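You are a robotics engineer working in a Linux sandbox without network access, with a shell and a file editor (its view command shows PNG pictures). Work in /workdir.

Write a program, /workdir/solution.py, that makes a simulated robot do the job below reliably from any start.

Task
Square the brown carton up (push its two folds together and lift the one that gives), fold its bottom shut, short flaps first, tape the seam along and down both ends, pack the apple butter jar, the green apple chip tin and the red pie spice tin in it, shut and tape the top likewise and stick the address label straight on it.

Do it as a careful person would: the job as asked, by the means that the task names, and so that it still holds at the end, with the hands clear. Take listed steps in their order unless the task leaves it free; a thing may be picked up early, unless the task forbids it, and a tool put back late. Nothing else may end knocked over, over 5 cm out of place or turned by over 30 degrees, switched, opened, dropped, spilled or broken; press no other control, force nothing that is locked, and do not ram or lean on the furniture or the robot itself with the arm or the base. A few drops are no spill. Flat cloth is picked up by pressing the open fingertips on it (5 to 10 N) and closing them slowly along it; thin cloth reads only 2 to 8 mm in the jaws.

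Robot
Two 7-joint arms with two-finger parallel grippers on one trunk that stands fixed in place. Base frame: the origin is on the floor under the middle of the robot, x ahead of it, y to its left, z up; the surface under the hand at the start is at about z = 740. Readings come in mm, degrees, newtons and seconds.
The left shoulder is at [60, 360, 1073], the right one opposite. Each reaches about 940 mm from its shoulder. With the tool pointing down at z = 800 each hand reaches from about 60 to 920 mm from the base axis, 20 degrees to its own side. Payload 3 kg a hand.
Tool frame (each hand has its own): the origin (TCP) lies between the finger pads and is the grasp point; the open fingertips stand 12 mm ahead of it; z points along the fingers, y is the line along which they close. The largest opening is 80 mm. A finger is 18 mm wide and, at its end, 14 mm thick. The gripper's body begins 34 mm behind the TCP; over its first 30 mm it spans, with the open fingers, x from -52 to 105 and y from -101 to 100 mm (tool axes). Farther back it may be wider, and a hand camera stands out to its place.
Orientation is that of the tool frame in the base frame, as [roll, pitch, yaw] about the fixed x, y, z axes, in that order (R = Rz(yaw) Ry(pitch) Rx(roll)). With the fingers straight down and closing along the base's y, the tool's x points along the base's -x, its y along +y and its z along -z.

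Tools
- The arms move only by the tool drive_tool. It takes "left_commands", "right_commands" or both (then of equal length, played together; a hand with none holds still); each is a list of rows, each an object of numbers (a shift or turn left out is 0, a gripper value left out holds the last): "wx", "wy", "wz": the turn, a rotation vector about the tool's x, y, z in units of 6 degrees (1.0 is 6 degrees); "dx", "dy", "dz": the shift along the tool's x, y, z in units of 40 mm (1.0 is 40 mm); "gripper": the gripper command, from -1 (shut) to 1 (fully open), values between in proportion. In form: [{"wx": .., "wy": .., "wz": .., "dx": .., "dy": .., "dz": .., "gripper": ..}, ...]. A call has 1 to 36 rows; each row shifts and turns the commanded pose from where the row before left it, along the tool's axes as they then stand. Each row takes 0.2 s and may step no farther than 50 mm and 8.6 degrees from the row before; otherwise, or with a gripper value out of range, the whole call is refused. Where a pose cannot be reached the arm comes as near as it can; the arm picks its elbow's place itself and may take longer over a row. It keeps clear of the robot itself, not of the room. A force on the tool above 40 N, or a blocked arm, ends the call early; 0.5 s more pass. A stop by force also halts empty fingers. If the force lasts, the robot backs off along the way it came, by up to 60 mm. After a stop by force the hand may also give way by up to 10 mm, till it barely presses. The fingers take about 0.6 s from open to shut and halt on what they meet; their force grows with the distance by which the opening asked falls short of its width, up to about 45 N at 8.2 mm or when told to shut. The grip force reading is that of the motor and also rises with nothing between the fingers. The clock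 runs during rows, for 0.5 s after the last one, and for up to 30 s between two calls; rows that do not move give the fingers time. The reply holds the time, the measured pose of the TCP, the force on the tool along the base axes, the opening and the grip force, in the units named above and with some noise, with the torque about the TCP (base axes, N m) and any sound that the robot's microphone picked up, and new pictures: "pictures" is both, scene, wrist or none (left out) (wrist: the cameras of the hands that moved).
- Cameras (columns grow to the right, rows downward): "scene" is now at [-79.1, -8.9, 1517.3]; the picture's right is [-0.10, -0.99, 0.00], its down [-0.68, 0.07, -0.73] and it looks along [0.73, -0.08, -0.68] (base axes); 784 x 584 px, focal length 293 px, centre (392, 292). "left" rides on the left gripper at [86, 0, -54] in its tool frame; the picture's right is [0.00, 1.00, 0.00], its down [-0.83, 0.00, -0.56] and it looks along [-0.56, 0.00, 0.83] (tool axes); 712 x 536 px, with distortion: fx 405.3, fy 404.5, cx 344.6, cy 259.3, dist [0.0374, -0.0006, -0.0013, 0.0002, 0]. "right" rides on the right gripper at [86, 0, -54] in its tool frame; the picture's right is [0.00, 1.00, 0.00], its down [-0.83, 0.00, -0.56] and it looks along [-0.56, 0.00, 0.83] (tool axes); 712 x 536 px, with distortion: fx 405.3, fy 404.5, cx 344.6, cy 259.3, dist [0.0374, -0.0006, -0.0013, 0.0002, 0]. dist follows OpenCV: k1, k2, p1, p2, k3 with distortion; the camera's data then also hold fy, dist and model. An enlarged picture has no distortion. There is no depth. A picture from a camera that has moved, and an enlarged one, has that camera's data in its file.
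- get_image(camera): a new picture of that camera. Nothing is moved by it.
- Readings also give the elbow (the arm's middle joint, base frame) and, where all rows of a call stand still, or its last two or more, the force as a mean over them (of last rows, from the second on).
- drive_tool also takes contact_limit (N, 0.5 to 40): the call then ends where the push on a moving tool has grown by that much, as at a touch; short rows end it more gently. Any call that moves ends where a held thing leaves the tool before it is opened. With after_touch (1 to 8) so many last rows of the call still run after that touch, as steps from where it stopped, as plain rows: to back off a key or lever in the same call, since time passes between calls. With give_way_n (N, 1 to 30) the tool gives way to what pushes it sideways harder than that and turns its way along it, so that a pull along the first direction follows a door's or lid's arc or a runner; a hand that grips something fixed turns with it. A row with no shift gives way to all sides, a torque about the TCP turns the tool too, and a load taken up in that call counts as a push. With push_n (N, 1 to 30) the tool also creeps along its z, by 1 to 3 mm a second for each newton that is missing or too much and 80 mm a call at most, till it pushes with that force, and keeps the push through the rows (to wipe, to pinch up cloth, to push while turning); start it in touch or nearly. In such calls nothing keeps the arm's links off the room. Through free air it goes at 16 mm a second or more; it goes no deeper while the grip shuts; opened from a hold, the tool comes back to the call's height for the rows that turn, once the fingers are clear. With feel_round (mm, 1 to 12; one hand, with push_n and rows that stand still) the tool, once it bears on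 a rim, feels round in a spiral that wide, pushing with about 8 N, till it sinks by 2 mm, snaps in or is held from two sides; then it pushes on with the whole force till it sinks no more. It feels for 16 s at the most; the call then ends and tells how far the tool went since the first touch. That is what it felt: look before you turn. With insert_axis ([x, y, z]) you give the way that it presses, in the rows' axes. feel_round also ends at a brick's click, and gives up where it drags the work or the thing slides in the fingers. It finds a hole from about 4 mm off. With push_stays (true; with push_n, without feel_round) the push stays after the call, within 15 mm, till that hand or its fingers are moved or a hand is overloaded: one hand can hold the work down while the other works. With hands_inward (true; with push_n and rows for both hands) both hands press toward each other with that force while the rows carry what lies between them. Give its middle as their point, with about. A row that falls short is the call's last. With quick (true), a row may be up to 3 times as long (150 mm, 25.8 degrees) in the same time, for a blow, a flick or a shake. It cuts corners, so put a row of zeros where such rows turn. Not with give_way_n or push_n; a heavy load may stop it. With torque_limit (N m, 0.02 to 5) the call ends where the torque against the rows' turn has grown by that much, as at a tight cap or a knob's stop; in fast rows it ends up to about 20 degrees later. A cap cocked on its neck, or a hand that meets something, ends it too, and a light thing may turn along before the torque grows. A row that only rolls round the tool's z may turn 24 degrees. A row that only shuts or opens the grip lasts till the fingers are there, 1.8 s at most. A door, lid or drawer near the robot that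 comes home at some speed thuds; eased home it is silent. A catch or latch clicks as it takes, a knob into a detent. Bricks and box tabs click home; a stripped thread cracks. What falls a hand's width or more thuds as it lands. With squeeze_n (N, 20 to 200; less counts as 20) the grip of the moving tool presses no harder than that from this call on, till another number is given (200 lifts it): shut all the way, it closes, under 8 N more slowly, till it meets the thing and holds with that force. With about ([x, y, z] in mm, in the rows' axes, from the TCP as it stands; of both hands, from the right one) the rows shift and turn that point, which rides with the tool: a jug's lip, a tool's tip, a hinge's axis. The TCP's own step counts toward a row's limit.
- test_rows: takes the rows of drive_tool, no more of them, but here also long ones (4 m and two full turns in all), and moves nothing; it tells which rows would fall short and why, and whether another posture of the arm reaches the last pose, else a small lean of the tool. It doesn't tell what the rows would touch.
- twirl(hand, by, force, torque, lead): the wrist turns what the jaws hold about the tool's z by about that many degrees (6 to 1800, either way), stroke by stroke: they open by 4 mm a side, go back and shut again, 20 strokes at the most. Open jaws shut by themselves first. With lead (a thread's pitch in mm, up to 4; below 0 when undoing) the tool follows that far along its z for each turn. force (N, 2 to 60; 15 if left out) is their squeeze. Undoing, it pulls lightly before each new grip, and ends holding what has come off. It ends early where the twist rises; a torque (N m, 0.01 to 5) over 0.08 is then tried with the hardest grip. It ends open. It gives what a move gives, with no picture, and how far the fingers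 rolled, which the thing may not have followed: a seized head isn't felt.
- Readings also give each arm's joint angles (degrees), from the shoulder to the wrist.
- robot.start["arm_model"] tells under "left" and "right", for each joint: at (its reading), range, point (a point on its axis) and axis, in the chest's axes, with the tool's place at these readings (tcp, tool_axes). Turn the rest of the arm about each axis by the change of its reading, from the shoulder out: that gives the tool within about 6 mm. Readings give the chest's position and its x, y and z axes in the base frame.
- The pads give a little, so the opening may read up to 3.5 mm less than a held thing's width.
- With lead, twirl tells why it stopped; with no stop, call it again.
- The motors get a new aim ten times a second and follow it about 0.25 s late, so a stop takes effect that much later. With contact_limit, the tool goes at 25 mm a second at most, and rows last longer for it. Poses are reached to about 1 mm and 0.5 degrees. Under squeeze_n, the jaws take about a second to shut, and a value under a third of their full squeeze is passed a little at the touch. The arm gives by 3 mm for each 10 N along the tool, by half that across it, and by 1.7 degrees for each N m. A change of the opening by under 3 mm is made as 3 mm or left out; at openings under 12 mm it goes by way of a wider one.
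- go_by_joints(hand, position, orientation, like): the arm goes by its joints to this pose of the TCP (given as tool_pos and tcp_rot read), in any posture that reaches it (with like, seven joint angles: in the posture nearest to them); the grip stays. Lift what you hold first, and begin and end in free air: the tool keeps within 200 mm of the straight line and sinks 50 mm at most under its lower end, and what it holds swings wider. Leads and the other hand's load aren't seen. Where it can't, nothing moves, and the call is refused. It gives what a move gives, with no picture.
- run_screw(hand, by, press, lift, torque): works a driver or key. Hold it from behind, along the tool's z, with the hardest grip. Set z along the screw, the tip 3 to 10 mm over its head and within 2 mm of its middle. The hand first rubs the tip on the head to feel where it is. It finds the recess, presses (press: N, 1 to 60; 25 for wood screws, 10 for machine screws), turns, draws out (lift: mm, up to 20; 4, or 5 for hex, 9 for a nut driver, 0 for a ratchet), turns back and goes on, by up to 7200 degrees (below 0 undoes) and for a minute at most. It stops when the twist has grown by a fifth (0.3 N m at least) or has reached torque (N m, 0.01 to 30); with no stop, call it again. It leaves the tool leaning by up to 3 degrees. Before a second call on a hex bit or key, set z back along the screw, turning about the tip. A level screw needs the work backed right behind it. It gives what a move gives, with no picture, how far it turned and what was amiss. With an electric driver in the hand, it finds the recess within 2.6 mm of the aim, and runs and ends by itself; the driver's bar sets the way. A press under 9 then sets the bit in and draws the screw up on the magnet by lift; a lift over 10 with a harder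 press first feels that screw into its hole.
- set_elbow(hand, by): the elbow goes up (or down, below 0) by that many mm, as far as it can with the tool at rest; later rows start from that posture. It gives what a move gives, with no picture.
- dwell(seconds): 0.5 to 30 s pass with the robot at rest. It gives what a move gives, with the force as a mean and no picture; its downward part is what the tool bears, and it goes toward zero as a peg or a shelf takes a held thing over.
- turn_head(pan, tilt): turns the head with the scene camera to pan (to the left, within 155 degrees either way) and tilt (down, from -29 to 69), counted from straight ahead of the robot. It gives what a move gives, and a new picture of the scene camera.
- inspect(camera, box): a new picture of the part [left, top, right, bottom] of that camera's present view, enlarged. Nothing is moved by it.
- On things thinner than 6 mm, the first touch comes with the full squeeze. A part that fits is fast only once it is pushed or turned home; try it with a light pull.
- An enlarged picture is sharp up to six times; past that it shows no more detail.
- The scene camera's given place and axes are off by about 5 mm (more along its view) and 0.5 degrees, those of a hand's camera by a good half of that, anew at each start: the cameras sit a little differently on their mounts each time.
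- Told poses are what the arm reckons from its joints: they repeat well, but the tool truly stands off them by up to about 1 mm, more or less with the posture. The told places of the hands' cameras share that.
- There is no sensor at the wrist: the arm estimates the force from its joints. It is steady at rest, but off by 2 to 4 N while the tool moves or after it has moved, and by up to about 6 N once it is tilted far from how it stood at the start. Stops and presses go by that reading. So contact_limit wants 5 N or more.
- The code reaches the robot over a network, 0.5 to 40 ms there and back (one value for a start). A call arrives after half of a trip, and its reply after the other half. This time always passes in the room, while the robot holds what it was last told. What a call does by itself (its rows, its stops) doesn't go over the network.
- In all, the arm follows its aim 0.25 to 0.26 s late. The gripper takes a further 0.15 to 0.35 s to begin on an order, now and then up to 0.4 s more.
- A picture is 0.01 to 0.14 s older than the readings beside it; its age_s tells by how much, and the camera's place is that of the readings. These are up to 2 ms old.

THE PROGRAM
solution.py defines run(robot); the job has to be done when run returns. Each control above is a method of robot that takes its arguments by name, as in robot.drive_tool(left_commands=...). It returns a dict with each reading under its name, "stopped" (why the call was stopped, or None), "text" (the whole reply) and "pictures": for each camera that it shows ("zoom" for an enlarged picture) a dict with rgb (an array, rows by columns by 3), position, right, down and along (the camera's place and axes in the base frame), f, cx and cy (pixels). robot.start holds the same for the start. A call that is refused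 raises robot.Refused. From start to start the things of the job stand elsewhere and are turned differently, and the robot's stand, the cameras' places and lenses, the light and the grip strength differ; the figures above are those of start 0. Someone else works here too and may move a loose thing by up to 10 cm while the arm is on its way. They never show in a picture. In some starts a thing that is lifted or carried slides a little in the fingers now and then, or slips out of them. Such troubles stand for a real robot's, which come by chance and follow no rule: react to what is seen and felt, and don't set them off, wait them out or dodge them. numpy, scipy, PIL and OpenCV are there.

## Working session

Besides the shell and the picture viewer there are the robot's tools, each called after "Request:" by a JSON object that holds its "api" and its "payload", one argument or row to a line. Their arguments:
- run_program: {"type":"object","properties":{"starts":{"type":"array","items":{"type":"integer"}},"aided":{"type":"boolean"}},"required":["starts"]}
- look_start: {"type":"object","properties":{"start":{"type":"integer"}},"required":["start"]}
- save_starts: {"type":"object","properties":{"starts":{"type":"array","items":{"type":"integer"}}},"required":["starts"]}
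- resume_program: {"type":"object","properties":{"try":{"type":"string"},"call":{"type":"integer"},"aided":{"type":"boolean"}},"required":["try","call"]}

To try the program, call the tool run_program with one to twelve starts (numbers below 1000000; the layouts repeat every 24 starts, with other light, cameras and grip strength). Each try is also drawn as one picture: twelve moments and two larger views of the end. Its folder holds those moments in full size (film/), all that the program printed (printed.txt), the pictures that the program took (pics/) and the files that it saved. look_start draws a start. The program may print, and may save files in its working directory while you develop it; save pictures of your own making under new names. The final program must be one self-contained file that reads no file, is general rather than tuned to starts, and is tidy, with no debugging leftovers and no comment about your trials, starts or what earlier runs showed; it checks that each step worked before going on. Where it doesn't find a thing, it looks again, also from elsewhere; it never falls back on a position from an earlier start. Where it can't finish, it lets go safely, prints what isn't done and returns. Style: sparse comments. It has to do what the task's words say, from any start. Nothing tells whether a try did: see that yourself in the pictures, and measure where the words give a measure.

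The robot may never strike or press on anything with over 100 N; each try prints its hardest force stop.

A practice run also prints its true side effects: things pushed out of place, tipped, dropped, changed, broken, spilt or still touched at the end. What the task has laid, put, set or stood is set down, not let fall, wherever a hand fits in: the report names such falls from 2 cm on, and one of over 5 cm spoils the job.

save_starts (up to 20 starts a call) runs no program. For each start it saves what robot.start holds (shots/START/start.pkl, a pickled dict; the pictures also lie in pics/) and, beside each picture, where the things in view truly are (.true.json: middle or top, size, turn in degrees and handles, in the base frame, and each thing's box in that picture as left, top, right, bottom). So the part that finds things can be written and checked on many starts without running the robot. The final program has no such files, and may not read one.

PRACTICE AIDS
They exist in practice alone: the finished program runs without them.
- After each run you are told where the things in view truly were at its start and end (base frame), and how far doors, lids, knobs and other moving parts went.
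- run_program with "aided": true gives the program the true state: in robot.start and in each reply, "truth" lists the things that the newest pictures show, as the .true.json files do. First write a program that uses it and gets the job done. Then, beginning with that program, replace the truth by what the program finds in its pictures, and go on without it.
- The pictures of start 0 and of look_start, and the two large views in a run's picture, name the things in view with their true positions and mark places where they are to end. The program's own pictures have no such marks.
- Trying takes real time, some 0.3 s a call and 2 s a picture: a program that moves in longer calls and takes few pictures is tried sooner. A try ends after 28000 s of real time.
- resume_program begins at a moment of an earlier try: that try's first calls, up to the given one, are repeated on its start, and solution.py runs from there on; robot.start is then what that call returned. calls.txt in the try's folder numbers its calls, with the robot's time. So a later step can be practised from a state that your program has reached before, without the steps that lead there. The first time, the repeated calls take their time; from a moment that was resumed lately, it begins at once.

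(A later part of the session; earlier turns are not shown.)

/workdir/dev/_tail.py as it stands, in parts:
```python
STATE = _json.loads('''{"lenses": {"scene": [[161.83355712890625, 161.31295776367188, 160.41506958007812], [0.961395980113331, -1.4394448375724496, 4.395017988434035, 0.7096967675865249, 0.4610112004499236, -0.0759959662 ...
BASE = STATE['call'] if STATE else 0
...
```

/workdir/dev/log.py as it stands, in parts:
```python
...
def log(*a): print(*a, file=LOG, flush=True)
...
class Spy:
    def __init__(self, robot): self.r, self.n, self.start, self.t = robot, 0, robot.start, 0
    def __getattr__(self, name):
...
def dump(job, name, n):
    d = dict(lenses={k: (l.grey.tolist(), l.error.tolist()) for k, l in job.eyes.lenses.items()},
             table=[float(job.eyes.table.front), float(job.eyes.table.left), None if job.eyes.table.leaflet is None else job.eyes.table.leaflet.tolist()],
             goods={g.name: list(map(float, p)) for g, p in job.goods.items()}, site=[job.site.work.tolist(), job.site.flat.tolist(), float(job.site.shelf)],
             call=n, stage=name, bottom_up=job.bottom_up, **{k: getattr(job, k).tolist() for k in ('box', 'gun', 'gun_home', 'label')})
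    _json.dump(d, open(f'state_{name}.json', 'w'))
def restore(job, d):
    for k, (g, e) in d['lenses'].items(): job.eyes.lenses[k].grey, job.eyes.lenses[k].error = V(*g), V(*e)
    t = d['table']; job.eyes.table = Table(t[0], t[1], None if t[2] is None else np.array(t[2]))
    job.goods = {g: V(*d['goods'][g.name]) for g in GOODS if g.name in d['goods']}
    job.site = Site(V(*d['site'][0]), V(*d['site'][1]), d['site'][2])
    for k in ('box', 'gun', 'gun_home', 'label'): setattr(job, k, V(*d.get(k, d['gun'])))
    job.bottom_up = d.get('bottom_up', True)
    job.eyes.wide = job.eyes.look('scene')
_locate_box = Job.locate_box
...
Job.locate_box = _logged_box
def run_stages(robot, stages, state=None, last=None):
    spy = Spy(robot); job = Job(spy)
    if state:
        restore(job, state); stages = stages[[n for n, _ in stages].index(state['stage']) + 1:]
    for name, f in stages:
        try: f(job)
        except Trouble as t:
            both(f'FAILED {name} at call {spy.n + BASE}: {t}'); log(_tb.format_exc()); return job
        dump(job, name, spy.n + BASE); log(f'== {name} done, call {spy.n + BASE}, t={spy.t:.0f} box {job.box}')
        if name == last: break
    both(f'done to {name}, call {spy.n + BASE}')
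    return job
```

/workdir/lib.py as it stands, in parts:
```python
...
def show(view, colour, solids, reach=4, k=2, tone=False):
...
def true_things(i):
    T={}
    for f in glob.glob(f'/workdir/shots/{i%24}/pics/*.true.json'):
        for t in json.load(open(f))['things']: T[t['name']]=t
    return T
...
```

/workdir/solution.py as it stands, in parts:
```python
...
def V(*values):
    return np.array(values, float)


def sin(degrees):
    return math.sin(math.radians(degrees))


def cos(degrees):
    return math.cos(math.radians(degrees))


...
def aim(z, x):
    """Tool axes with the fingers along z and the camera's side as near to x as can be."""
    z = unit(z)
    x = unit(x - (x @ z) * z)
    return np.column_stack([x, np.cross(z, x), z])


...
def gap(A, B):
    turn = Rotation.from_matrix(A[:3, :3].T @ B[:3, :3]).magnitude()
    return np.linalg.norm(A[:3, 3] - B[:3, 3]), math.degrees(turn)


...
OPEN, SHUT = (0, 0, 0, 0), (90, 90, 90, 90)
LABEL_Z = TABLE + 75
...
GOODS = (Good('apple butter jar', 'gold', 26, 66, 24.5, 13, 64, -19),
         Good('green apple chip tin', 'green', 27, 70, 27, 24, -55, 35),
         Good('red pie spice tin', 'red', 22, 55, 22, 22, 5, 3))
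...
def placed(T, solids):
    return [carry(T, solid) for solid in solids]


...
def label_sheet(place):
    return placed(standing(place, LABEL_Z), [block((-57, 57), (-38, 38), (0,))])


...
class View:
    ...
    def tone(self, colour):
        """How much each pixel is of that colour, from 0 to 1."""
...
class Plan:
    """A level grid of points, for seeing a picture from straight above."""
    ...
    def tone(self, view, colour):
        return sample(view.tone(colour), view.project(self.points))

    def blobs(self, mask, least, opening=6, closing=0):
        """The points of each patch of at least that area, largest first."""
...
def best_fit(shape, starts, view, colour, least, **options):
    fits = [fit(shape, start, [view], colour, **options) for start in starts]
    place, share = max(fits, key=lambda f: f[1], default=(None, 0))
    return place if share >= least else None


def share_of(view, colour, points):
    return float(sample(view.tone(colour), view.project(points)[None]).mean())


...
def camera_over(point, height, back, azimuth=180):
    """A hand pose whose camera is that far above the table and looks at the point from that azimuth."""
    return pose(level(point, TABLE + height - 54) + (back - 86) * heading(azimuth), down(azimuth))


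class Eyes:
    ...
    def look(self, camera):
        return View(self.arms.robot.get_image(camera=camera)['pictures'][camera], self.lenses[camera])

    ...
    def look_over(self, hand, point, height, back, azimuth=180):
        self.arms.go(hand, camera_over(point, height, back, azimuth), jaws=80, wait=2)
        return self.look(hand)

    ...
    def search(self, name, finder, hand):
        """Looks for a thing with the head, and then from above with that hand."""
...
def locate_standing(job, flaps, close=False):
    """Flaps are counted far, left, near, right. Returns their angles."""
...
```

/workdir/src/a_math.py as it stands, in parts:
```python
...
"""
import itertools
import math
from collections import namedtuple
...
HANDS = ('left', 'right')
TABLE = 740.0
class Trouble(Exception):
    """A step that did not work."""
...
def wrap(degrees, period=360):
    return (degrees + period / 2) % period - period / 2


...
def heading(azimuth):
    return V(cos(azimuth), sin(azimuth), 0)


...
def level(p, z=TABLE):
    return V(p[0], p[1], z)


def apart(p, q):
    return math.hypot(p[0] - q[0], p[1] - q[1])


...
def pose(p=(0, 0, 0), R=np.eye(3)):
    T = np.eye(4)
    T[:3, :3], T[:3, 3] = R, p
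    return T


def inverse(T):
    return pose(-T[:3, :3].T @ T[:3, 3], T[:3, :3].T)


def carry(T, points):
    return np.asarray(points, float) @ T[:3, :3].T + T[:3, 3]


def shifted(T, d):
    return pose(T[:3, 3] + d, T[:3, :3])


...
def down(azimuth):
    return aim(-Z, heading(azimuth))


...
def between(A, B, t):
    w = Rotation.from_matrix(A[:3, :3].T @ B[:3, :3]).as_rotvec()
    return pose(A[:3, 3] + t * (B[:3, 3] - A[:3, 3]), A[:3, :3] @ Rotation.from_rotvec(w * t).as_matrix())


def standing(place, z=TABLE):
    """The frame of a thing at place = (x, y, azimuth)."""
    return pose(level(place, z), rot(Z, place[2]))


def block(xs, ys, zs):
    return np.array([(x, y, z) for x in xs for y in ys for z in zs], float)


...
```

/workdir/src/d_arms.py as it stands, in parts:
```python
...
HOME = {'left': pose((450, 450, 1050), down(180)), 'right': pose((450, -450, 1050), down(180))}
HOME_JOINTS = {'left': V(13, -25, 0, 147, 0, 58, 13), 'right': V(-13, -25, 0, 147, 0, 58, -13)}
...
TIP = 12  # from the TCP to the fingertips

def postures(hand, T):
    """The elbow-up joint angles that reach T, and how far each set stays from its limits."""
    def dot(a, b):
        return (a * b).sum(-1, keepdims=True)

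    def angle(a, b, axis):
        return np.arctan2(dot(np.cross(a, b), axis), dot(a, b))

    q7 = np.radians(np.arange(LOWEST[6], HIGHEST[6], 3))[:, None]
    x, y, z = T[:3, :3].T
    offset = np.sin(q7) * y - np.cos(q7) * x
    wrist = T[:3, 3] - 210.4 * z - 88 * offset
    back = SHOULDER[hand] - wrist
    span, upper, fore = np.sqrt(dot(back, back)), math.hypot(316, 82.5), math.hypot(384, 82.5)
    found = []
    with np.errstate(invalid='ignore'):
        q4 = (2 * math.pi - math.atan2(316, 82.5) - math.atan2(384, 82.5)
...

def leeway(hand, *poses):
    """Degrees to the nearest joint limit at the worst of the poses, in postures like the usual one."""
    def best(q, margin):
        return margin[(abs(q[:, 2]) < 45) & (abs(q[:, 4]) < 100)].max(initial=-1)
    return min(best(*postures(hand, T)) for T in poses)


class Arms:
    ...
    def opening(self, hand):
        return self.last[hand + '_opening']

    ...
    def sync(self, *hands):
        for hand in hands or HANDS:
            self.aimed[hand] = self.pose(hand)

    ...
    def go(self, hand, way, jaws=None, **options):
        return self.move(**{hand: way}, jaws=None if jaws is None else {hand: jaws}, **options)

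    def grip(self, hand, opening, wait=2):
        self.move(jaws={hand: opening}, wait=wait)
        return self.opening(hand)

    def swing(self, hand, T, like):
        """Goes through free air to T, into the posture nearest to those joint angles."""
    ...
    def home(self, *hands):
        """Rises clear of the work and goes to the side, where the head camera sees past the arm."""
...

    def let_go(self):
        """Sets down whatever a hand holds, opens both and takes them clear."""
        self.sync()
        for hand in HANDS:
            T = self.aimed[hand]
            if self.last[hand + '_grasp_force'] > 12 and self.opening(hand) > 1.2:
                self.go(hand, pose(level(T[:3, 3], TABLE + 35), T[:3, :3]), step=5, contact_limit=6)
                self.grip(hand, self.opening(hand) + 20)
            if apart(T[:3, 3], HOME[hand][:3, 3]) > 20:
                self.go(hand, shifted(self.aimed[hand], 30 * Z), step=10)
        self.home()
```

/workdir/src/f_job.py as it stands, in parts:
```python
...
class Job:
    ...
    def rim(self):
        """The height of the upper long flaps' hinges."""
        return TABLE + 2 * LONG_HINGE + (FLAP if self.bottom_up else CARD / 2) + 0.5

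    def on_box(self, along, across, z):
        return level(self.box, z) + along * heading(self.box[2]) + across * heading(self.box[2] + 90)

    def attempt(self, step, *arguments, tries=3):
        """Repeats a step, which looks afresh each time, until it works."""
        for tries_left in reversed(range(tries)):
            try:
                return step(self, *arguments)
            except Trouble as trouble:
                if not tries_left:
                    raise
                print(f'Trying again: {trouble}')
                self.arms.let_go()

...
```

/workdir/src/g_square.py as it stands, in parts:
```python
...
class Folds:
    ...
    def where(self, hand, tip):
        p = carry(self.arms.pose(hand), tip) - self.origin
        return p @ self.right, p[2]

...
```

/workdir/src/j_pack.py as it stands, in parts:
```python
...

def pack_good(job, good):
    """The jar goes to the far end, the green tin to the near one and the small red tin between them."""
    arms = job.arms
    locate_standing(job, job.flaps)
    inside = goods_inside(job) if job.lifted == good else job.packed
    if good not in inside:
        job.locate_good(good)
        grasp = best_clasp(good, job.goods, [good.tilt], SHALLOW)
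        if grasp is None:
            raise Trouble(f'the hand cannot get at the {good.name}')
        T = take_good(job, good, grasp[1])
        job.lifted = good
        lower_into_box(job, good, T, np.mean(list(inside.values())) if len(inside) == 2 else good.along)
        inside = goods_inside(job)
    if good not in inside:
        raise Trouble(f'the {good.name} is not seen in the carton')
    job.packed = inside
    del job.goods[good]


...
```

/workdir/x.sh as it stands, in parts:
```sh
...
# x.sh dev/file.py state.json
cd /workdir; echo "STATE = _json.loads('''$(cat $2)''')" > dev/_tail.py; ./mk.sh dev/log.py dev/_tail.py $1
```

View /workdir/v/a.png

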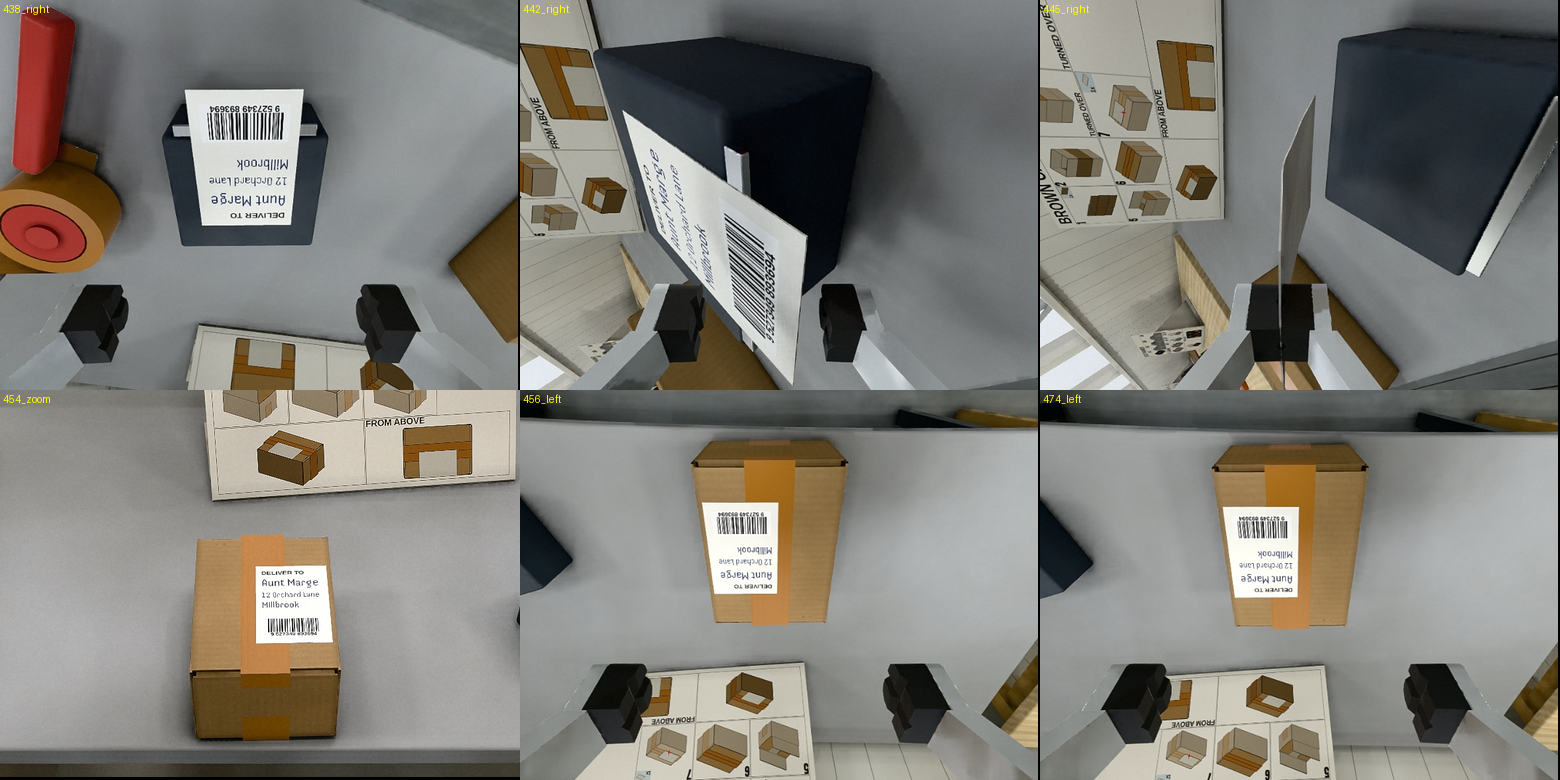

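```bash
cd /workdir; cat > t10.py <<'EOF'
from lib import *
def pin(tip, az, pitch, side):
    R = aim(cos(pitch) * heading(az) - sin(pitch) * Z, heading(az - 90*side)); return pose(tip - TIP * R[:, 2], R)
def margin(hand, Ts):
    out=[]
    for T in Ts:
        q,m=postures(hand,T)
        if len(m)==0: out.append((-99,None)); continue
        out.append((m.max(), q[m.argmax()]))
    return min(out,key=lambda o:o[0])
for i in range(24):
    T=true_things(i); l=T.get('address label')
    if not l: print(i,'?'); continue
    c=V(*l['centre']); az=l['yaw']+90; ahead=heading(az); tip=level(c,LABEL_Z)-41*ahead
    s=f'{i:2d} {c[:2]} az {wrap(az):4.0f} '
    for hand,side in (('right',1),('right',-1),('left',1),('left',-1)):
        Ts=[pin(tip+a*ahead+dz*Z,az,42,side) for a,dz in ((-60,130),(-45,0),(0,0),(46,112))]
        m,q=margin(hand,Ts); s+=f'| {hand[0]}{side:+d} {m:4.0f} '+(str(q.round().astype(int)) if q is not None and hand=='right' else '')
    print(s)
EOF
python3 t10.py
```

```text
 0 [ 626. -371.] az   19 | r+1   19 [-29  22  23 135 144  22 100]| r-1   27 [ 46  28 -48 140 137  41 -50]| l+1  -99 | l-1  -99 
 1 [ 650. -390.] az    0 | r+1   11 [  84   65  -69  147  153   47 -188]| r-1   11 [ 84  65 -69 147 153  47  -8]| l+1  -99 | l-1  -99 
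 2 [ 673. -275.] az   13 | r+1   14 [  87   60  -68  141  150   46 -194]| r-1   14 [ 87  60 -68 141 150  46 -14]| l+1  -99 | l-1  -99 
 3 [ 600. -240.] az    0 | r+1   16 [ -61   38   67  152 -148   47   40]| r-1   16 [ -61   38   67  152 -148   47 -140]| l+1   15 | l-1   47 
 4 [ 646. -312.] az   -4 | r+1   14 [ -72   48   67  146 -150   46   28]| r-1   14 [ -72   48   67  146 -150   46 -152]| l+1   17 | l-1   17 
 5 [ 600. -240.] az    0 | r+1   16 [ -61   38   67  152 -148   47   40]| r-1   16 [ -61   38   67  152 -148   47 -140]| l+1   15 | l-1   47 
 6 [ 542. -258.] az  -17 | r+1   22 [  89   22  -61  152 -128   23   88]| r-1   22 [  89   22  -61  152 -128   23  -92]| l+1   15 | l-1   53 
 7 [ 579. -167.] az    4 | r+1   21 [ -43   30   62  150 -143   46   49]| r-1   21 [ -43   30   62  150 -143   46 -131]| l+1    6 | l-1   56 
 8 [ 704. -290.] az   -1 | r+1   17 [ -66   56   65  136 -147   44   19]| r-1   17 [ -66   56   65  136 -147   44 -161]| l+1  -99 | l-1  -99 
 9 [ 331. -328.] az  -23 | r+1    1 [  12  -39   76  173  163  -32 -152]| r-1    1 [ 12 -39  76 173 163 -32  28]| l+1    9 | l-1   57 
10 [ 689. -266.] az  -18 | r+1   37 [ -76  -51  107  137   98    4 -119]| r-1   37 [-76 -51 107 137  98   4  61]| l+1   34 | l-1   34 
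11 [ 593. -270.] az   -3 | r+1   16 [ -64   35   68  154 -148   47   43]| r-1   16 [ -64   35   68  154 -148   47 -137]| l+1   21 | l-1   44 
12 [ 621. -350.] az  -27 | r+1   27 [ -73  -36   78  147 -106   -6   61]| r-1   27 [ -73  -36   78  147 -106   -6 -119]| l+1   25 | l-1   25 
13 [ 627. -298.] az  -19 | r+1   30 [ -70  -31   80  144 -120   -2   70]| r-1   30 [ -70  -31   80  144 -120   -2 -110]| l+1   36 | l-1   40 
14 [ 541. -214.] az   -5 | r+1   21 [ -38  -32   64  153 -142   -1   91]| r-1   21 [ -38  -32   64  153 -142   -1  -89]| l+1    9 | l-1   55 
15 [ 592. -377.] az   -8 | r+1    9 [  89  -54 -109  156 -155   49   22]| r-1    9 [  89  -54 -109  156 -155   49 -158]| l+1  -99 | l-1  -99 
16 [ 699. -251.] az   -1 | r+1   20 [ -53   45   59  135 -144   41   31]| r-1   20 [ -53   45   59  135 -144   41 -149]| l+1   25 | l-1   25 
17 [ 574. -333.] az   11 | r+1    8 [ -84  -57  109  160  156   54 -200]| r-1    9 [-90 -45 108 159 155  48 -32]| l+1  -99 | l-1  -99 
18 [ 566. -320.] az  -11 | r+1   17 [ -50   16   57  157 -147   40   64]| r-1   17 [ -50   16   57  157 -147   40 -116]| l+1   21 | l-1   41 
19 [ 673. -333.] az   15 | r+1   16 [ -89   75   67  137 -148   30  -20]| r-1   20 [ 68  42 -62 141 144  45 -35]| l+1  -99 | l-1  -99 
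20 [ 774. -282.] az   19 | r+1   25 [ -69   74   64  118 -139   24  -23]| r-1   27 [ 52  43 -47 121 137  35 -32]| l+1  -99 | l-1  -99 
21 [ 706. -255.] az  -25 | r+1   39 [ 82  16 -66 135 -81  19  31]| r-1   39 [  82   16  -66  135  -81   19 -149]| l+1   30 | l-1   35 
22 [ 720. -196.] az    6 | r+1   20 [ -50   52   60  129 -144   40   22]| r-1   20 [ -50   52   60  129 -144   40 -158]| l+1   31 | l-1   34 
23 [ 632. -300.] az    1 | r+1   11 [ -80   58   69  149 -153   47   16]| r-1   11 [ -80   58   69  149 -153   47 -164]| l+1   24 | l-1   24 
```

```bash
cd /workdir; cat > t10.py <<'EOF'
from lib import *
def pin(tip, az, pitch, side):
    R = aim(cos(pitch) * heading(az) - sin(pitch) * Z, heading(az - 90*side)); return pose(tip - TIP * R[:, 2], R)
def dense(Ts):
    out=[Ts[0]]
    for A,B in zip(Ts,Ts[1:]):
        mm,d=gap(A,B); n=max(1,int(max(mm/15,d/3)))
        out+=[between(A,B,k/n) for k in range(1,n+1)]
    return out
def dp(hand,Ts):
    q0,m=postures(hand,Ts[-1]); best=m.copy(); q=q0
    for T in Ts[-2::-1]:
        q1,m1=postures(hand,T)
        if len(m1)==0 or len(best)==0: return -99,None
        ok=abs(q1[:,None]-q[None]).max(-1)<20
        best=np.minimum(m1,np.where(ok,best[None],-99).max(1)); q=q1
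    return best.max(), q[best.argmax()].round().astype(int)
for P in (42,52):
  for i in range(24):
    T=true_things(i); l=T.get('address label')
    c=V(*l['centre']); az=l['yaw']+90; ahead=heading(az); tip=level(c,LABEL_Z)-41*ahead
    s=f'{i:2d} {c[:2]} az {wrap(az):4.0f} '
    far=V(662,-19,847) if i!=9 else V(600,-19,847)
    for hand,side in (('right',1),('right',-1),('left',-1)):
        Ts=[pin(tip+a*ahead+dz*Z,az,P,side) for a,dz in ((-60,200),(-45,0),(0,0),(46,112),(46,162))]+[pin(far+a*X+dz*Z,0,P-2,side) for a,dz in ((-57,130),(-93,19),(-140,70))]
        m,q=dp(hand,dense(Ts)); s+=f'| {hand[0]}{side:+d} {m:4.0f} '+(str(q) if m>0 and P==42 else '')
    print(s)
EOF
python3 t10.py
```

```text
 0 [ 626. -371.] az   19 | r+1  -13 | r-1    0 [ 48 -28 -46 154  83  -3 -17]| l-1  -99 
 1 [ 650. -390.] az    0 | r+1  -21 | r-1   -6 | l-1  -99 
 2 [ 673. -275.] az   13 | r+1   13 [ -45  -16   60  144  114   10 -194]| r-1   13 [-15  -8  30 140 123   2 -29]| l-1  -99 
 3 [ 600. -240.] az    0 | r+1   14 [  56  -31  -46  158 -106   26   10]| r-1   14 [  56  -31  -46  158 -106   26 -170]| l-1   31 [-10  58 -77  94 106  86 -14]
 4 [ 646. -312.] az   -4 | r+1    8 [   6  -13   -8  147 -118    3   28]| r-1    8 [   6  -13   -8  147 -118    3 -152]| l-1   13 [-21  68 -76  73 113  83  -2]
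 5 [ 600. -240.] az    0 | r+1   14 [  56  -31  -46  158 -106   26   10]| r-1   14 [  56  -31  -46  158 -106   26 -170]| l-1   31 [-10  58 -77  94 106  86 -14]
 6 [ 542. -258.] az  -17 | r+1   12 [ -45  -47   64  144 -147  -21  106]| r-1   12 [ -45  -47   65  144 -150  -21  -71]| l-1   43 [  0  46 -76 110 102  67 -11]
 7 [ 579. -167.] az    4 | r+1   21 [ -22  -26   38  152 -106   -4   34]| r-1   21 [ -22  -26   38  152 -106   -4 -146]| l-1   39 [  2  59 -86 109 107  93 -20]
 8 [ 704. -290.] az   -1 | r+1   17 [ -87   78  100  146 -120   65  -17]| r-1   17 [ -89   63  100  145 -116   54 -191]| l-1  -99 
 9 [ 331. -328.] az  -23 | r+1  -14 | r-1   -9 | l-1   36 [-19  46 -79 111  99  79 -20]
10 [ 689. -266.] az  -18 | r+1   32 [ -83   33  105  142 -100   52   16]| r-1   32 [ -83   33  105  142 -100   52 -164]| l-1   20 [ -5  53 -65  90 102  56   4]
11 [ 593. -270.] az   -3 | r+1   16 [  15  -24  -10  158 -106    9   19]| r-1   16 [  15  -24  -10  158 -106    9 -161]| l-1   30 [-12  62 -79  91 109  86 -11]
12 [ 621. -350.] az  -27 | r+1   20 [-22 -22  29 154 -76  16  16]| r-1   20 [ -22  -22   29  154  -76   16 -164]| l-1   15 [-27  42 -40  86  85  40   7]
13 [ 627. -298.] az  -19 | r+1   21 [-24 -21  33 153 -79  11  16]| r-1   21 [ -24  -21   33  153  -79   11 -164]| l-1   26 [ -6  58 -74  93 108  65   1]
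14 [ 541. -214.] az   -5 | r+1   17 [ -36  -43   52  152 -126  -16   70]| r-1   17 [ -36  -43   52  152 -126  -16 -110]| l-1   41 [  0  58 -86 110 108  88 -17]
15 [ 592. -377.] az   -8 | r+1  -28 | r-1  -28 | l-1  -99 
16 [ 699. -251.] az   -1 | r+1   20 [ -82   73  101  146 -119   66  -11]| r-1   20 [ -83   66  101  145 -117   60 -188]| l-1   19 [-12  67 -77  79 114  82  -2]
17 [ 574. -333.] az   11 | r+1    8 [   0  -28   12  161  114    4 -200]| r-1    9 [ 25 -25 -20 151 154  -5 -74]| l-1  -99 
18 [ 566. -320.] az  -11 | r+1   17 [ -34  -34   34  156 -121   -8   49]| r-1   17 [ -34  -34   34  156 -121   -8 -131]| l-1   27 [-17  56 -71  89 104  76  -8]
19 [ 673. -333.] az   15 | r+1  -12 | r-1    0 [ 75 -18 -74 131 163  -8 -95]| l-1  -99 
20 [ 774. -282.] az   19 | r+1   25 [-62  21  55 127 -86  -8 -35]| r-1   15 [ -46   17   38  120 -106  -14 -191]| l-1  -99 
21 [ 706. -255.] az  -25 | r+1   39 [ -67   41   97  135 -101   69   19]| r-1   39 [ -67   41   97  135 -101   69 -161]| l-1   22 [ -3  47 -57  92  96  42  10]
22 [ 720. -196.] az    6 | r+1   20 [ -74   77   98  141 -121   66  -17]| r-1   20 [ -77   55   96  138 -114   48 -188]| l-1   23 [-11  57 -66  81 102  78  -8]
23 [ 632. -300.] az    1 | r+1   -1 | r-1   -1 | l-1   18 [-28  57 -60  72  98  79  -8]
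 0 [ 626. -371.] az   19 | r+1    7 | r-1    2 | l-1  -99 
 1 [ 650. -390.] az    0 | r+1   -4 | r-1    2 | l-1  -99 
 2 [ 673. -275.] az   13 | r+1    9 | r-1    2 | l-1  -99 
 3 [ 600. -240.] az    0 | r+1   17 | r-1   17 | l-1   45 
 4 [ 646. -312.] az   -4 | r+1   13 | r-1   13 | l-1  -99 
 5 [ 600. -240.] az    0 | r+1   17 | r-1   17 | l-1   45 
 6 [ 542. -258.] az  -17 | r+1    9 | r-1    9 | l-1   45 
 7 [ 579. -167.] az    4 | r+1   15 | r-1   15 | l-1   45 
 8 [ 704. -290.] az   -1 | r+1   33 | r-1    6 | l-1  -99 
 9 [ 331. -328.] az  -23 | r+1  -14 | r-1  -11 | l-1   30 
10 [ 689. -266.] az  -18 | r+1   35 | r-1   27 | l-1   25 
11 [ 593. -270.] az   -3 | r+1   15 | r-1   15 | l-1   43 
12 [ 621. -350.] az  -27 | r+1   -1 | r-1   -1 | l-1   11 
13 [ 627. -298.] az  -19 | r+1   -1 | r-1   -1 | l-1   34 
14 [ 541. -214.] az   -5 | r+1    9 | r-1    9 | l-1   45 
15 [ 592. -377.] az   -8 | r+1   13 | r-1  -11 | l-1  -99 
16 [ 699. -251.] az   -1 | r+1   34 | r-1   12 | l-1   12 
17 [ 574. -333.] az   11 | r+1    1 | r-1    2 | l-1  -99 
18 [ 566. -320.] az  -11 | r+1   12 | r-1   12 | l-1   37 
19 [ 673. -333.] az   15 | r+1   11 | r-1    2 | l-1  -99 
20 [ 774. -282.] az   19 | r+1   41 | r-1   -1 | l-1  -99 
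21 [ 706. -255.] az  -25 | r+1   35 | r-1   33 | l-1   26 
22 [ 720. -196.] az    6 | r+1   38 | r-1    6 | l-1   25 
23 [ 632. -300.] az    1 | r+1   19 | r-1   12 | l-1   10 
```

```bash
cd /workdir; cat > t10.py <<'EOF'
import lib
from lib import *
src=open('/workdir/src/d_arms.py').read(); exec(src[src.index('def postures'):src.index('def leeway')].replace("HIGHEST[6], 3)","HIGHEST[6], 0.25)"))
def pin(tip, az, pitch, side):
    R = aim(cos(pitch) * heading(az) - sin(pitch) * Z, heading(az - 90*side)); return pose(tip - TIP * R[:, 2], R)
def normal(hand,T):
    q,m=postures(hand,T); k=(abs(q[:,4])<70)&(abs(q[:,2])<50)
    return (m[k].max(), q[k][m[k].argmax()].round().astype(int)) if k.any() else (-99,None)
for i in list(range(24))+['box']:
    if i=='box': c=V(610,-19,0); az=0
    else: l=true_things(i).get('address label'); c=V(*l['centre']); az=l['yaw']+90
    ahead=heading(az); tip=level(c,LABEL_Z+(32 if i=='box' else 0))-41*ahead
    s=f'{i:3} {c[:2]} az {wrap(az):4.0f} '
    for P in (42,50,55,60,65):
        r=[normal('right',pin(tip+a*ahead+dz*Z,az,P,-1)) for a,dz in ((-35,90),(-35,0),(0,0),(46,112))]
        m,q=min(r,key=lambda o:o[0]); s+=f'| {P}: {m:3.0f} '
    print(s, q)
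EOF
python3 t10.py
```

```text
  0 [ 626. -371.] az   19 | 42:  -7 | 50:   1 | 55: -99 | 60: -99 | 65:  22  [-45  23  36 151   0 -11  57]
  1 [ 650. -390.] az    0 | 42: -20 | 50:  -7 | 55:   2 | 60:  10 | 65:  19  [-10  20   6 149   0 -14  85]
  2 [ 673. -275.] az   13 | 42: -16 | 50:  -3 | 55:   5 | 60:  14 | 65:  23  [ -5  25  22 134  70 -10  18]
  3 [ 600. -240.] az    0 | 42: -19 | 50:  -7 | 55:   1 | 60: -99 | 65: -99  None
  4 [ 646. -312.] az   -4 | 42: -17 | 50:  -5 | 55:   3 | 60:  11 | 65:   8  [ 55   6 -50 151 -11   1 111]
  5 [ 600. -240.] az    0 | 42: -19 | 50:  -7 | 55:   1 | 60: -99 | 65: -99  None
  6 [ 542. -258.] az  -17 | 42:  -9 | 50: -99 | 55: -99 | 60:  13 | 65:  11  [  56   -3  -47  148  -50   16 -198]
  7 [ 579. -167.] az    4 | 42: -15 | 50:  -4 | 55:   4 | 60: -99 | 65:   5  [  55    0  -38  152  -54    7 -204]
  8 [ 704. -290.] az   -1 | 42: -11 | 50:   1 | 55:   9 | 60:  17 | 65:  31  [ 33  29 -15 130  70  -2  42]
  9 [ 331. -328.] az  -23 | 42: -99 | 50: -99 | 55: -99 | 60: -99 | 65: -99  None
 10 [ 689. -266.] az  -18 | 42:   4 | 50: -99 | 55:  19 | 60:  20 | 65:  12  [ 60  27 -50 124  21  18 106]
 11 [ 593. -270.] az   -3 | 42: -20 | 50:  -8 | 55:  -0 | 60: -99 | 65:   3  [  53   -3  -49  154  -59    6 -206]
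 12 [ 621. -350.] az  -27 | 42:  -2 | 50: -99 | 55: -99 | 60:  19 | 65:  13  [ -50   12   49  135  -56   23 -196]
 13 [ 627. -298.] az  -19 | 42:  -4 | 50: -99 | 55: -99 | 60:  18 | 65:  10  [ -45   14   49  133  -57   23 -199]
 14 [ 541. -214.] az   -5 | 42: -16 | 50:  -5 | 55: -99 | 60: -99 | 65: -99  None
 15 [ 592. -377.] az   -8 | 42: -26 | 50: -13 | 55:  -4 | 60:   5 | 65:  13  [-43  -5  42 161  -9  -2 106]
 16 [ 699. -251.] az   -1 | 42:  -9 | 50:   3 | 55:  10 | 60:  18 | 65:  33  [ 44  30 -22 129  70   0  48]
 17 [ 574. -333.] az   11 | 42: -27 | 50: -14 | 55:  -6 | 60: -99 | 65:  12  [-22  16  20 162  -2 -21  78]
 18 [ 566. -320.] az  -11 | 42: -22 | 50: -10 | 55: -99 | 60: -99 | 65: -99  None
 19 [ 673. -333.] az   15 | 42: -11 | 50:  -0 | 55:   8 | 60:  15 | 65:  26  [-18  25  27 135  70  -7   8]
 20 [ 774. -282.] az   19 | 42:   1 | 50:  12 | 55:  19 | 60:  34 | 65:  47  [ 29  35 -20 116  70  14  20]
 21 [ 706. -255.] az  -25 | 42: -99 | 50:  28 | 55:  31 | 60:  26 | 65:  19  [ -35   30   49  114  -64   40 -190]
 22 [ 720. -196.] az    6 | 42:  -7 | 50:   5 | 55:  13 | 60:  21 | 65:  38  [ 51  34 -27 124  70   5  46]
 23 [ 632. -300.] az    1 | 42: -21 | 50:  -8 | 55:   0 | 60:   9 | 65:  14  [ 55   3 -50 154 -10   0 106]
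box [610. -19.] az    0 | 42: -99 | 50: -99 | 55:  26 | 60:  20 | 65:  12  [ -13   24   49  116  -56   37 -197]
```

```bash
cd /workdir; cat > t10.py <<'EOF'
from lib import *
def pin(tip, az, pitch, side):
    R = aim(cos(pitch) * heading(az) - sin(pitch) * Z, heading(az - 90*side)); return pose(tip - TIP * R[:, 2], R)
def fam(hand,T):
    q,m=postures(hand,T); sg=1 if hand=='left' else -1
    k=(sg*q[:,4]>60)&(q[:,1]>0)&(sg*q[:,2]<0)
    return (m[k].max(), q[k][m[k].argmax()].round().astype(int)) if k.any() else (-99,None)
for i in list(range(24))+['box']:
    if i=='box': c=V(610,-19,0); az=0
    else: l=true_things(i).get('address label'); c=V(*l['centre']); az=l['yaw']+90
    ahead=heading(az); tip=level(c,LABEL_Z+(32 if i=='box' else 0))-41*ahead
    s=f'{i:3} {c[:2]} az {wrap(az):4.0f} '
    for hand,side in (('right',1),('left',-1)):
        r=[fam(hand,pin(tip+a*ahead+dz*Z,az,42,side)) for a,dz in ((30,150),(-14,40),(-14,0),(46,112))]
        s+=f'| {hand[0]} '+' '.join(f'{m:3.0f}' for m,q in r)+f' {r[2][1]}'
    print(s)
EOF
python3 t10.py
```

```text
  0 [ 626. -371.] az   19 | r  37  14  13  42 [ -90   66   63  135 -151   18  -17]| l -99 -99 -99 -99 None
  1 [ 650. -390.] az    0 | r  40  18  13  36 [ -89   69   68  140 -151   39   -2]| l -99 -99 -99 -99 None
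  2 [ 673. -275.] az   13 | r  44  22  16  38 [ -79   81   69  135 -148   42  -17]| l -99  10 -99 -99 None
  3 [ 600. -240.] az    0 | r  37  23  17  36 [ -58   41   65  147 -147   46   37]| l  53  52  48  49 [-52  51  -7  85  79  43 -26]
  4 [ 646. -312.] az   -4 | r  41  22  16  37 [ -69   51   65  141 -148   45   25]| l  21  31  28  13 [-55  67  -2  58  66  42  -8]
  5 [ 600. -240.] az    0 | r  37  23  17  36 [ -58   41   65  147 -147   46   37]| l  53  52  48  49 [-52  51  -7  85  79  43 -26]
  6 [ 542. -258.] az  -17 | r  20  20  23  26 [  14   11    7  151 -127   36   70]| l  63  58  51  44 [-36  48 -26  97 104  41 -29]
  7 [ 579. -167.] az    4 | r  36  27  21  38 [ -40   32   59  145 -143   44   46]| l  70  62  48  64 [-21  51 -42 101 102  62 -35]
  8 [ 704. -290.] az   -1 | r  48  25  19  41 [ -60   55   62  130 -145   40   19]| l -99  19  14 -99 [-47  75 -14  44  72  48  -2]
  9 [ 331. -328.] az  -23 | r -99 -99 -15 -99 [ -90   34  103  189 -128   72   64]| l  69  63  52  43 [-47  47 -36 103 102  56 -35]
 10 [ 689. -266.] az  -18 | r  47  46  40  52 [  11   26    2  126 -124   28   58]| l  36  32  39  29 [-40  60 -10  71  87  26  -8]
 11 [ 593. -270.] az   -3 | r  30  23  17  34 [ -64   41   66  149 -147   47   37]| l  48  50  45  45 [-53  54  -7  80  79  43 -23]
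 12 [ 621. -350.] az  -27 | r  35  32  34  39 [   0   18    7  140 -126   33   64]| l  29  39  35  21 [-46  64 -11  66  84  24  -2]
 13 [ 627. -298.] az  -19 | r  37  34  34  41 [ -19   22   30  140 -130   38   58]| l  42  37  34  36 [-26  65 -40  77 109  44 -11]
 14 [ 541. -214.] az   -5 | r  21  22  24  30 [  18   12    5  150 -139   33   73]| l  70  48  57  64 [-57  42  -1 101  85  37 -35]
 15 [ 592. -377.] az   -8 | r -99  16  11  32 [ -88   56   70  151 -153   48   19]| l   2  20  11 -99 [-39  88 -65  46 122  67  -2]
 16 [ 699. -251.] az   -1 | r  50  27  21  43 [ -50   47   57  129 -143   39   28]| l  28  37  33  21 [-45  64  -9  63  75  42 -11]
 17 [ 574. -333.] az   11 | r -99   2   2  25 [ -90   56   67  149 -162   31   10]| l   5  12   5 -99 [-48  91 -68  35 121  83 -11]
 18 [ 566. -320.] az  -11 | r -99  21  18  31 [ -67   33   67  154 -146   47   46]| l  44  32  31  39 [-29  68 -48  77 110  61 -17]
 19 [ 673. -333.] az   15 | r  46  25  19  41 [ -86   80   68  133 -145   33  -26]| l -99 -99 -99 -99 None
 20 [ 774. -282.] az   19 | r  45  33  27  45 [ -61   71   61  111 -137   20  -20]| l -99 -99 -99 -99 None
 21 [ 706. -255.] az  -25 | r  52  49  51  55 [   1   29   15  123 -111   37   49]| l  37  44  35  30 [-24  64 -29  71 103  27  -2]
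 22 [ 720. -196.] az    6 | r  52  28  22  46 [ -47   54   59  123 -142   38   19]| l  34  41  24  30 [-17  75 -55  69 114  67 -14]
 23 [ 632. -300.] az    1 | r  38  19  13  35 [ -76   61   68  144 -151   46   13]| l  25  33  30  19 [-50  66 -13  60  75  51 -14]
box [610. -19.] az    0 | r  49  46  48  53 [  37   23    0  126 -110   29   49]| l  54  50  52  57 [-31  26 -10 122 105  33 -44]
```

```bash
cd /workdir; cat > src/k_label.py <<'EOF'


# ---------------------------------------------------------------- the label

LABEL_ACROSS = -28  # as on the leaflet, it lies toward the front wall


def pinch_at(hand, tip, azimuth, pitch):
    """One finger over the other, their tips at that point and the camera on the arm's own side."""
    R = aim(cos(pitch) * heading(azimuth) - sin(pitch) * Z, heading(azimuth + (90 if hand == 'left' else -90)))
    return pose(tip - TIP * R[:, 2], R)


def pinch_posture(hand, T):
    """The leeway and the joint angles of the best posture with the wrist turned over and the elbow out."""
    side = 1 if hand == 'left' else -1
    return max(((margin, q.tolist()) for q, margin in zip(*postures(hand, T))
                if side * q[4] > 60 and q[1] > 0 and side * q[2] < 0), default=(-90, None))


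def locate_label(job):
    place = job.eyes.search('address label', find_label, 'right')
    hand = max(HANDS, key=lambda h: leeway(h, camera_over(place, 270, 110, place[2] + 180)))
    view = job.eyes.look_over(hand, place, 270, 110, place[2] + 180)
    job.arms.home()
    place = best_fit(label_sheet, [place], view, 'white', 0.6, reaches=(8, 4, 2))
    if place is None:
        raise Trouble('the address label is not where it was')
    job.label = place


def take_label(job):
    """Pinches the end that stands out from the feeder and peels the label back off its liner."""
    locate_label(job)
    arms, place = job.arms, job.label

    def at(hand, along, dz):
        return pinch_at(hand, level(place, LABEL_Z + dz) + (along - 41) * heading(place[2]), place[2], 42)

    def white_on_feeder():
        view = job.eyes.look(hand)
        return share_of(view, 'white', carry(standing(place, LABEL_Z), block(range(-20, 41, 5), range(-25, 26, 5), (0,))))

    hand = max(HANDS, key=lambda h: min(pinch_posture(h, at(h, *leg))[0] for leg in ((-14, 0), (46, 112))))
    arms.swing(hand, at(hand, 10, 150), pinch_posture(hand, at(hand, -14, 0))[1] or HOME_JOINTS[hand])
    arms.go(hand, [at(hand, 10, 150), at(hand, -14, 45)], jaws=40, step=25)
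    arms.go(hand, [at(hand, -14, 3), at(hand, 0, 0)], step=8, wait=1)
    before = white_on_feeder()
    if before < 0.25:
        raise Trouble('the address label is not under the fingers')
    arms.go(hand, at(hand, 0, 10), jaws=0, step=2, wait=3)
    arms.go(hand, [at(hand, n - n * cos(45), n * sin(45)) for n in (18, 48, 88, 128, 158)], step=8, wait=2)
    if white_on_feeder() > before / 2:
        arms.grip(hand, 40)
        raise Trouble('the address label has stayed on the feeder')
    return hand


def stick_label(job):
    """Lets the hanging end land first and lays the rest down from there."""
    locate_standing(job, SHUT, close=True)
    hand = job.attempt(take_label)
    arms, azimuth = job.arms, job.box[2]
    far_end = job.on_box(54, LABEL_ACROSS, job.rim() + 2)

    def at(along, dz):
        return pinch_at(hand, far_end + along * heading(azimuth) + dz * Z, azimuth, 40)

    arms.go(hand, [shifted(arms.aimed[hand], 50 * Z), at(-57, 130), at(-57, 88)], step=25, wait=3)
    arms.go(hand, [at(-57, 76), at(-68, 66), at(-80, 47), at(-89, 28), at(-93, 19)], step=4, wait=1)
    arms.grip(hand, 20, wait=3)
    arms.go(hand, [at(-105, 21), at(-125, 24)], step=3, wait=1)
    arms.go(hand, at(-130, 70), step=10)


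def label_on_top(job):
    """The label's place on the carton: along, across and the angle to the seam."""
    view = locate_standing(job, SHUT, close=True)[1]
    top = standing(job.box, job.rim() + 2)
    plan = Plan((job.box[0] - 110, job.box[0] + 110), (job.box[1] - 80, job.box[1] + 80), top[2, 3])
    sheets = plan.blobs((plan.tone(view, 'card') < 0.3) & (plan.tone(view, 'white') > 0.55), 4000, 10, 14)
    starts = [V(0, LABEL_ACROSS, 0)] + [V(*carry(inverse(top), level(m))[:2], wrap(a - job.box[2], 180))
                                        for m, a, _, _ in map(rectangle, sheets[:1])]
    place = best_fit(lambda p: placed(top @ pose(-LABEL_Z * Z), label_sheet(p)), starts, view, 'white', 0.6)
    if place is None:
        raise Trouble('the address label is not seen on the carton')
    return place


def press_label(job):
    arms = job.arms
    along, across, _ = label_on_top(job)
    for offset in (42, 14, -14, -42):
        T = pose(job.on_box(along + offset, across, job.rim() + 2 + TIP), down(job.box[2] + 180))
        arms.go('left', shifted(T, 14 * Z), jaws=30, step=25)
        arms.go('left', shifted(T, -4 * Z), step=5, wait=2)
        arms.go('left', shifted(T, 14 * Z), step=8)
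    skew = label_on_top(job)[2]
    if abs(skew) > 5:
        print(f'The label lies {abs(skew):.0f} degrees askew.')
EOF
cat > src/z_run.py <<'EOF'


# ---------------------------------------------------------------- the job

STEPS = (  # what it is, how it is done and how often it may be tried
    ('finding the things', look_round, 2),
    ('making room', make_room, 1),
    ('squaring the carton up', square_up, 4),
    ('standing it bottom up', stand_bottom_up, 3),
    ('folding the bottom shut', fold_flaps, 4),
    ('taping the bottom', tape_seam, 3),
    ('tipping the carton on end', tip_on_end, 3),
    ('standing it upright', stand_upright, 3),
    ('spreading the top flaps', spread_long_flaps, 3),
    *((f'packing the {good.name}', partial(pack_good, good), 4) for good in GOODS),
    ('raising the top flaps', erect_long_flaps, 3),
    ('folding the top shut', fold_flaps, 4),
    ('taping the top', tape_seam, 3),
    ('putting the tape gun back', return_gun, 3),
    ('sticking the label on', stick_label, 1),
    ('pressing the label down', press_label, 2))


def run(robot):
    job = Job(robot)
    for k, (_, step, tries) in enumerate(STEPS):
        try:
            job.attempt(step, tries)
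        except Exception as trouble:
            print(f'Stopped: {trouble}. Not done: {", ".join(name for name, _, _ in STEPS[k:])}.')
            job.arms.let_go()
            return
    print('The carton is packed, taped and labelled.')
EOF
cat > dev/ed.py <<'EOF'
def edit(f, *pairs):
    s=open(f).read()
    for a,b in pairs:
        assert s.count(a)==1, (f,a,s.count(a))
        s=s.replace(a,b)
    open(f,'w').write(s)
def between(f,a,b,new):
    s=open(f).read(); i=s.index(a); j=s.index(b,i) if b else len(s)
    open(f,'w').write(s[:i]+new+s[j:])
EOF
python3 - <<'EOF'
from dev.ed import *
edit('src/f_job.py', ("def attempt(self, step, *arguments, tries=3):","def attempt(self, step, tries=3):"), ("return step(self, *arguments)","return step(self)"))
edit('src/j_pack.py', ("def pack_good(job, good):","def pack_good(good, job):"))
between('src/d_arms.py', "    def let_go(self):", None, '''    def let_go(self):
        """Sets down whatever a hand holds, opens both and takes them clear, as far as they will go."""
        self.sync()
        for hand in HANDS:
            with contextlib.suppress(Trouble):
                T = self.aimed[hand]
                if self.last[hand + '_grasp_force'] > 12 and self.opening(hand) > 1.2:
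                    self.go(hand, pose(level(T[:3, 3], TABLE + 35), T[:3, :3]), step=5, contact_limit=6)
                    self.grip(hand, self.opening(hand) + 20)
                if apart(T[:3, 3], HOME[hand][:3, 3]) > 20:
                    self.go(hand, shifted(self.aimed[hand], 30 * Z), step=10)
        for hand in HANDS:
            with contextlib.suppress(Trouble):
                self.home(hand)
''')
edit('src/a_math.py', ("import itertools\n","import contextlib\nimport itertools\n"))
edit('dev/log.py', ("self.r, self.n, self.start, self.t = robot, 0, robot.start, 0","self.r, self.n, self.start, self.t, self.Refused = robot, 0, robot.start, 0, robot.Refused"),
 ("bottom_up=job.bottom_up, **","bottom_up=job.bottom_up, flaps=list(map(float, job.flaps)), packed={g.name: float(a) for g, a in job.packed.items()}, **"),
 ("    job.bottom_up = d.get('bottom_up', True)\n","    job.bottom_up = d.get('bottom_up', True); job.flaps = V(*d.get('flaps', OPEN)); job.packed = {g: d['packed'][g.name] for g in GOODS if g.name in d.get('packed', {})}\n"))
between('dev/log.py', "def run_stages", None, '''_print = print
def print(*a, **k):
    _print(*a, **k)
    if 'file' not in k: log('!!', *a)
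def both(*a): print(*a)
def _wrap(name, show=lambda a, r: r):
    f = globals()[name]
    def g(*a, **k):
        r = f(*a, **k); log('      ' + name, show(a, r)); return r
    globals()[name] = g
_wrap('near_flap_angle'); _wrap('taped'); _wrap('label_on_top'); _wrap('goods_inside', lambda a, r: {g.colour: round(float(v), 1) for g, v in r.items()})
NAMES = 'look room square stand fold1 tape1 tip upright spread jar green red erect fold2 tape2 gunback label press'.split()
def run_stages(robot, state=None, last=None):
    spy = Spy(robot); job = Job(spy); stages = list(zip(NAMES, STEPS))
    if state:
        restore(job, state); stages = stages[NAMES.index(state['stage']) + 1:]
    for name, (_, f, tries) in stages:
        try: job.attempt(f, tries)
        except Exception as t:
            print(f'FAILED {name} at call {spy.n + BASE}: {t!r}'); log(_tb.format_exc()); return job
        dump(job, name, spy.n + BASE); log(f'== {name} done, call {spy.n + BASE}, t={spy.t:.0f} box {job.box}')
        if name == last: break
    print(f'done to {name}, call {spy.n + BASE}')
    return job
''')
EOF
cat > mk.sh <<'EOF'
#!/bin/sh
# mk.sh [extra dev files] : builds solution.py from src/ (plus dev files)
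cd /workdir; cat src/[a-z]_*.py "$@" > solution.py
python3 -m py_compile solution.py
EOF
cat > go.sh <<'EOF'
#!/bin/sh
# go.sh [last stage|-] [state json] : dev build
cd /workdir
{ if [ -n "$2" ]; then echo "STATE = _json.loads('''$(cat $2)''')"; else echo "STATE = None"; fi
  echo "BASE = STATE['call'] if STATE else 0"
  echo "def run(robot): run_stages(robot, STATE, '$1')"; } > dev/_tail.py
./mk.sh dev/log.py dev/_tail.py
[ -n "$2" ] && grep -o '"call": [0-9]*' $2; true
EOF
./go.sh -; python3 -m pyflakes solution.py 2>&1 | head; nproc
```

```text
python3.13: No module named pyflakes
2
```

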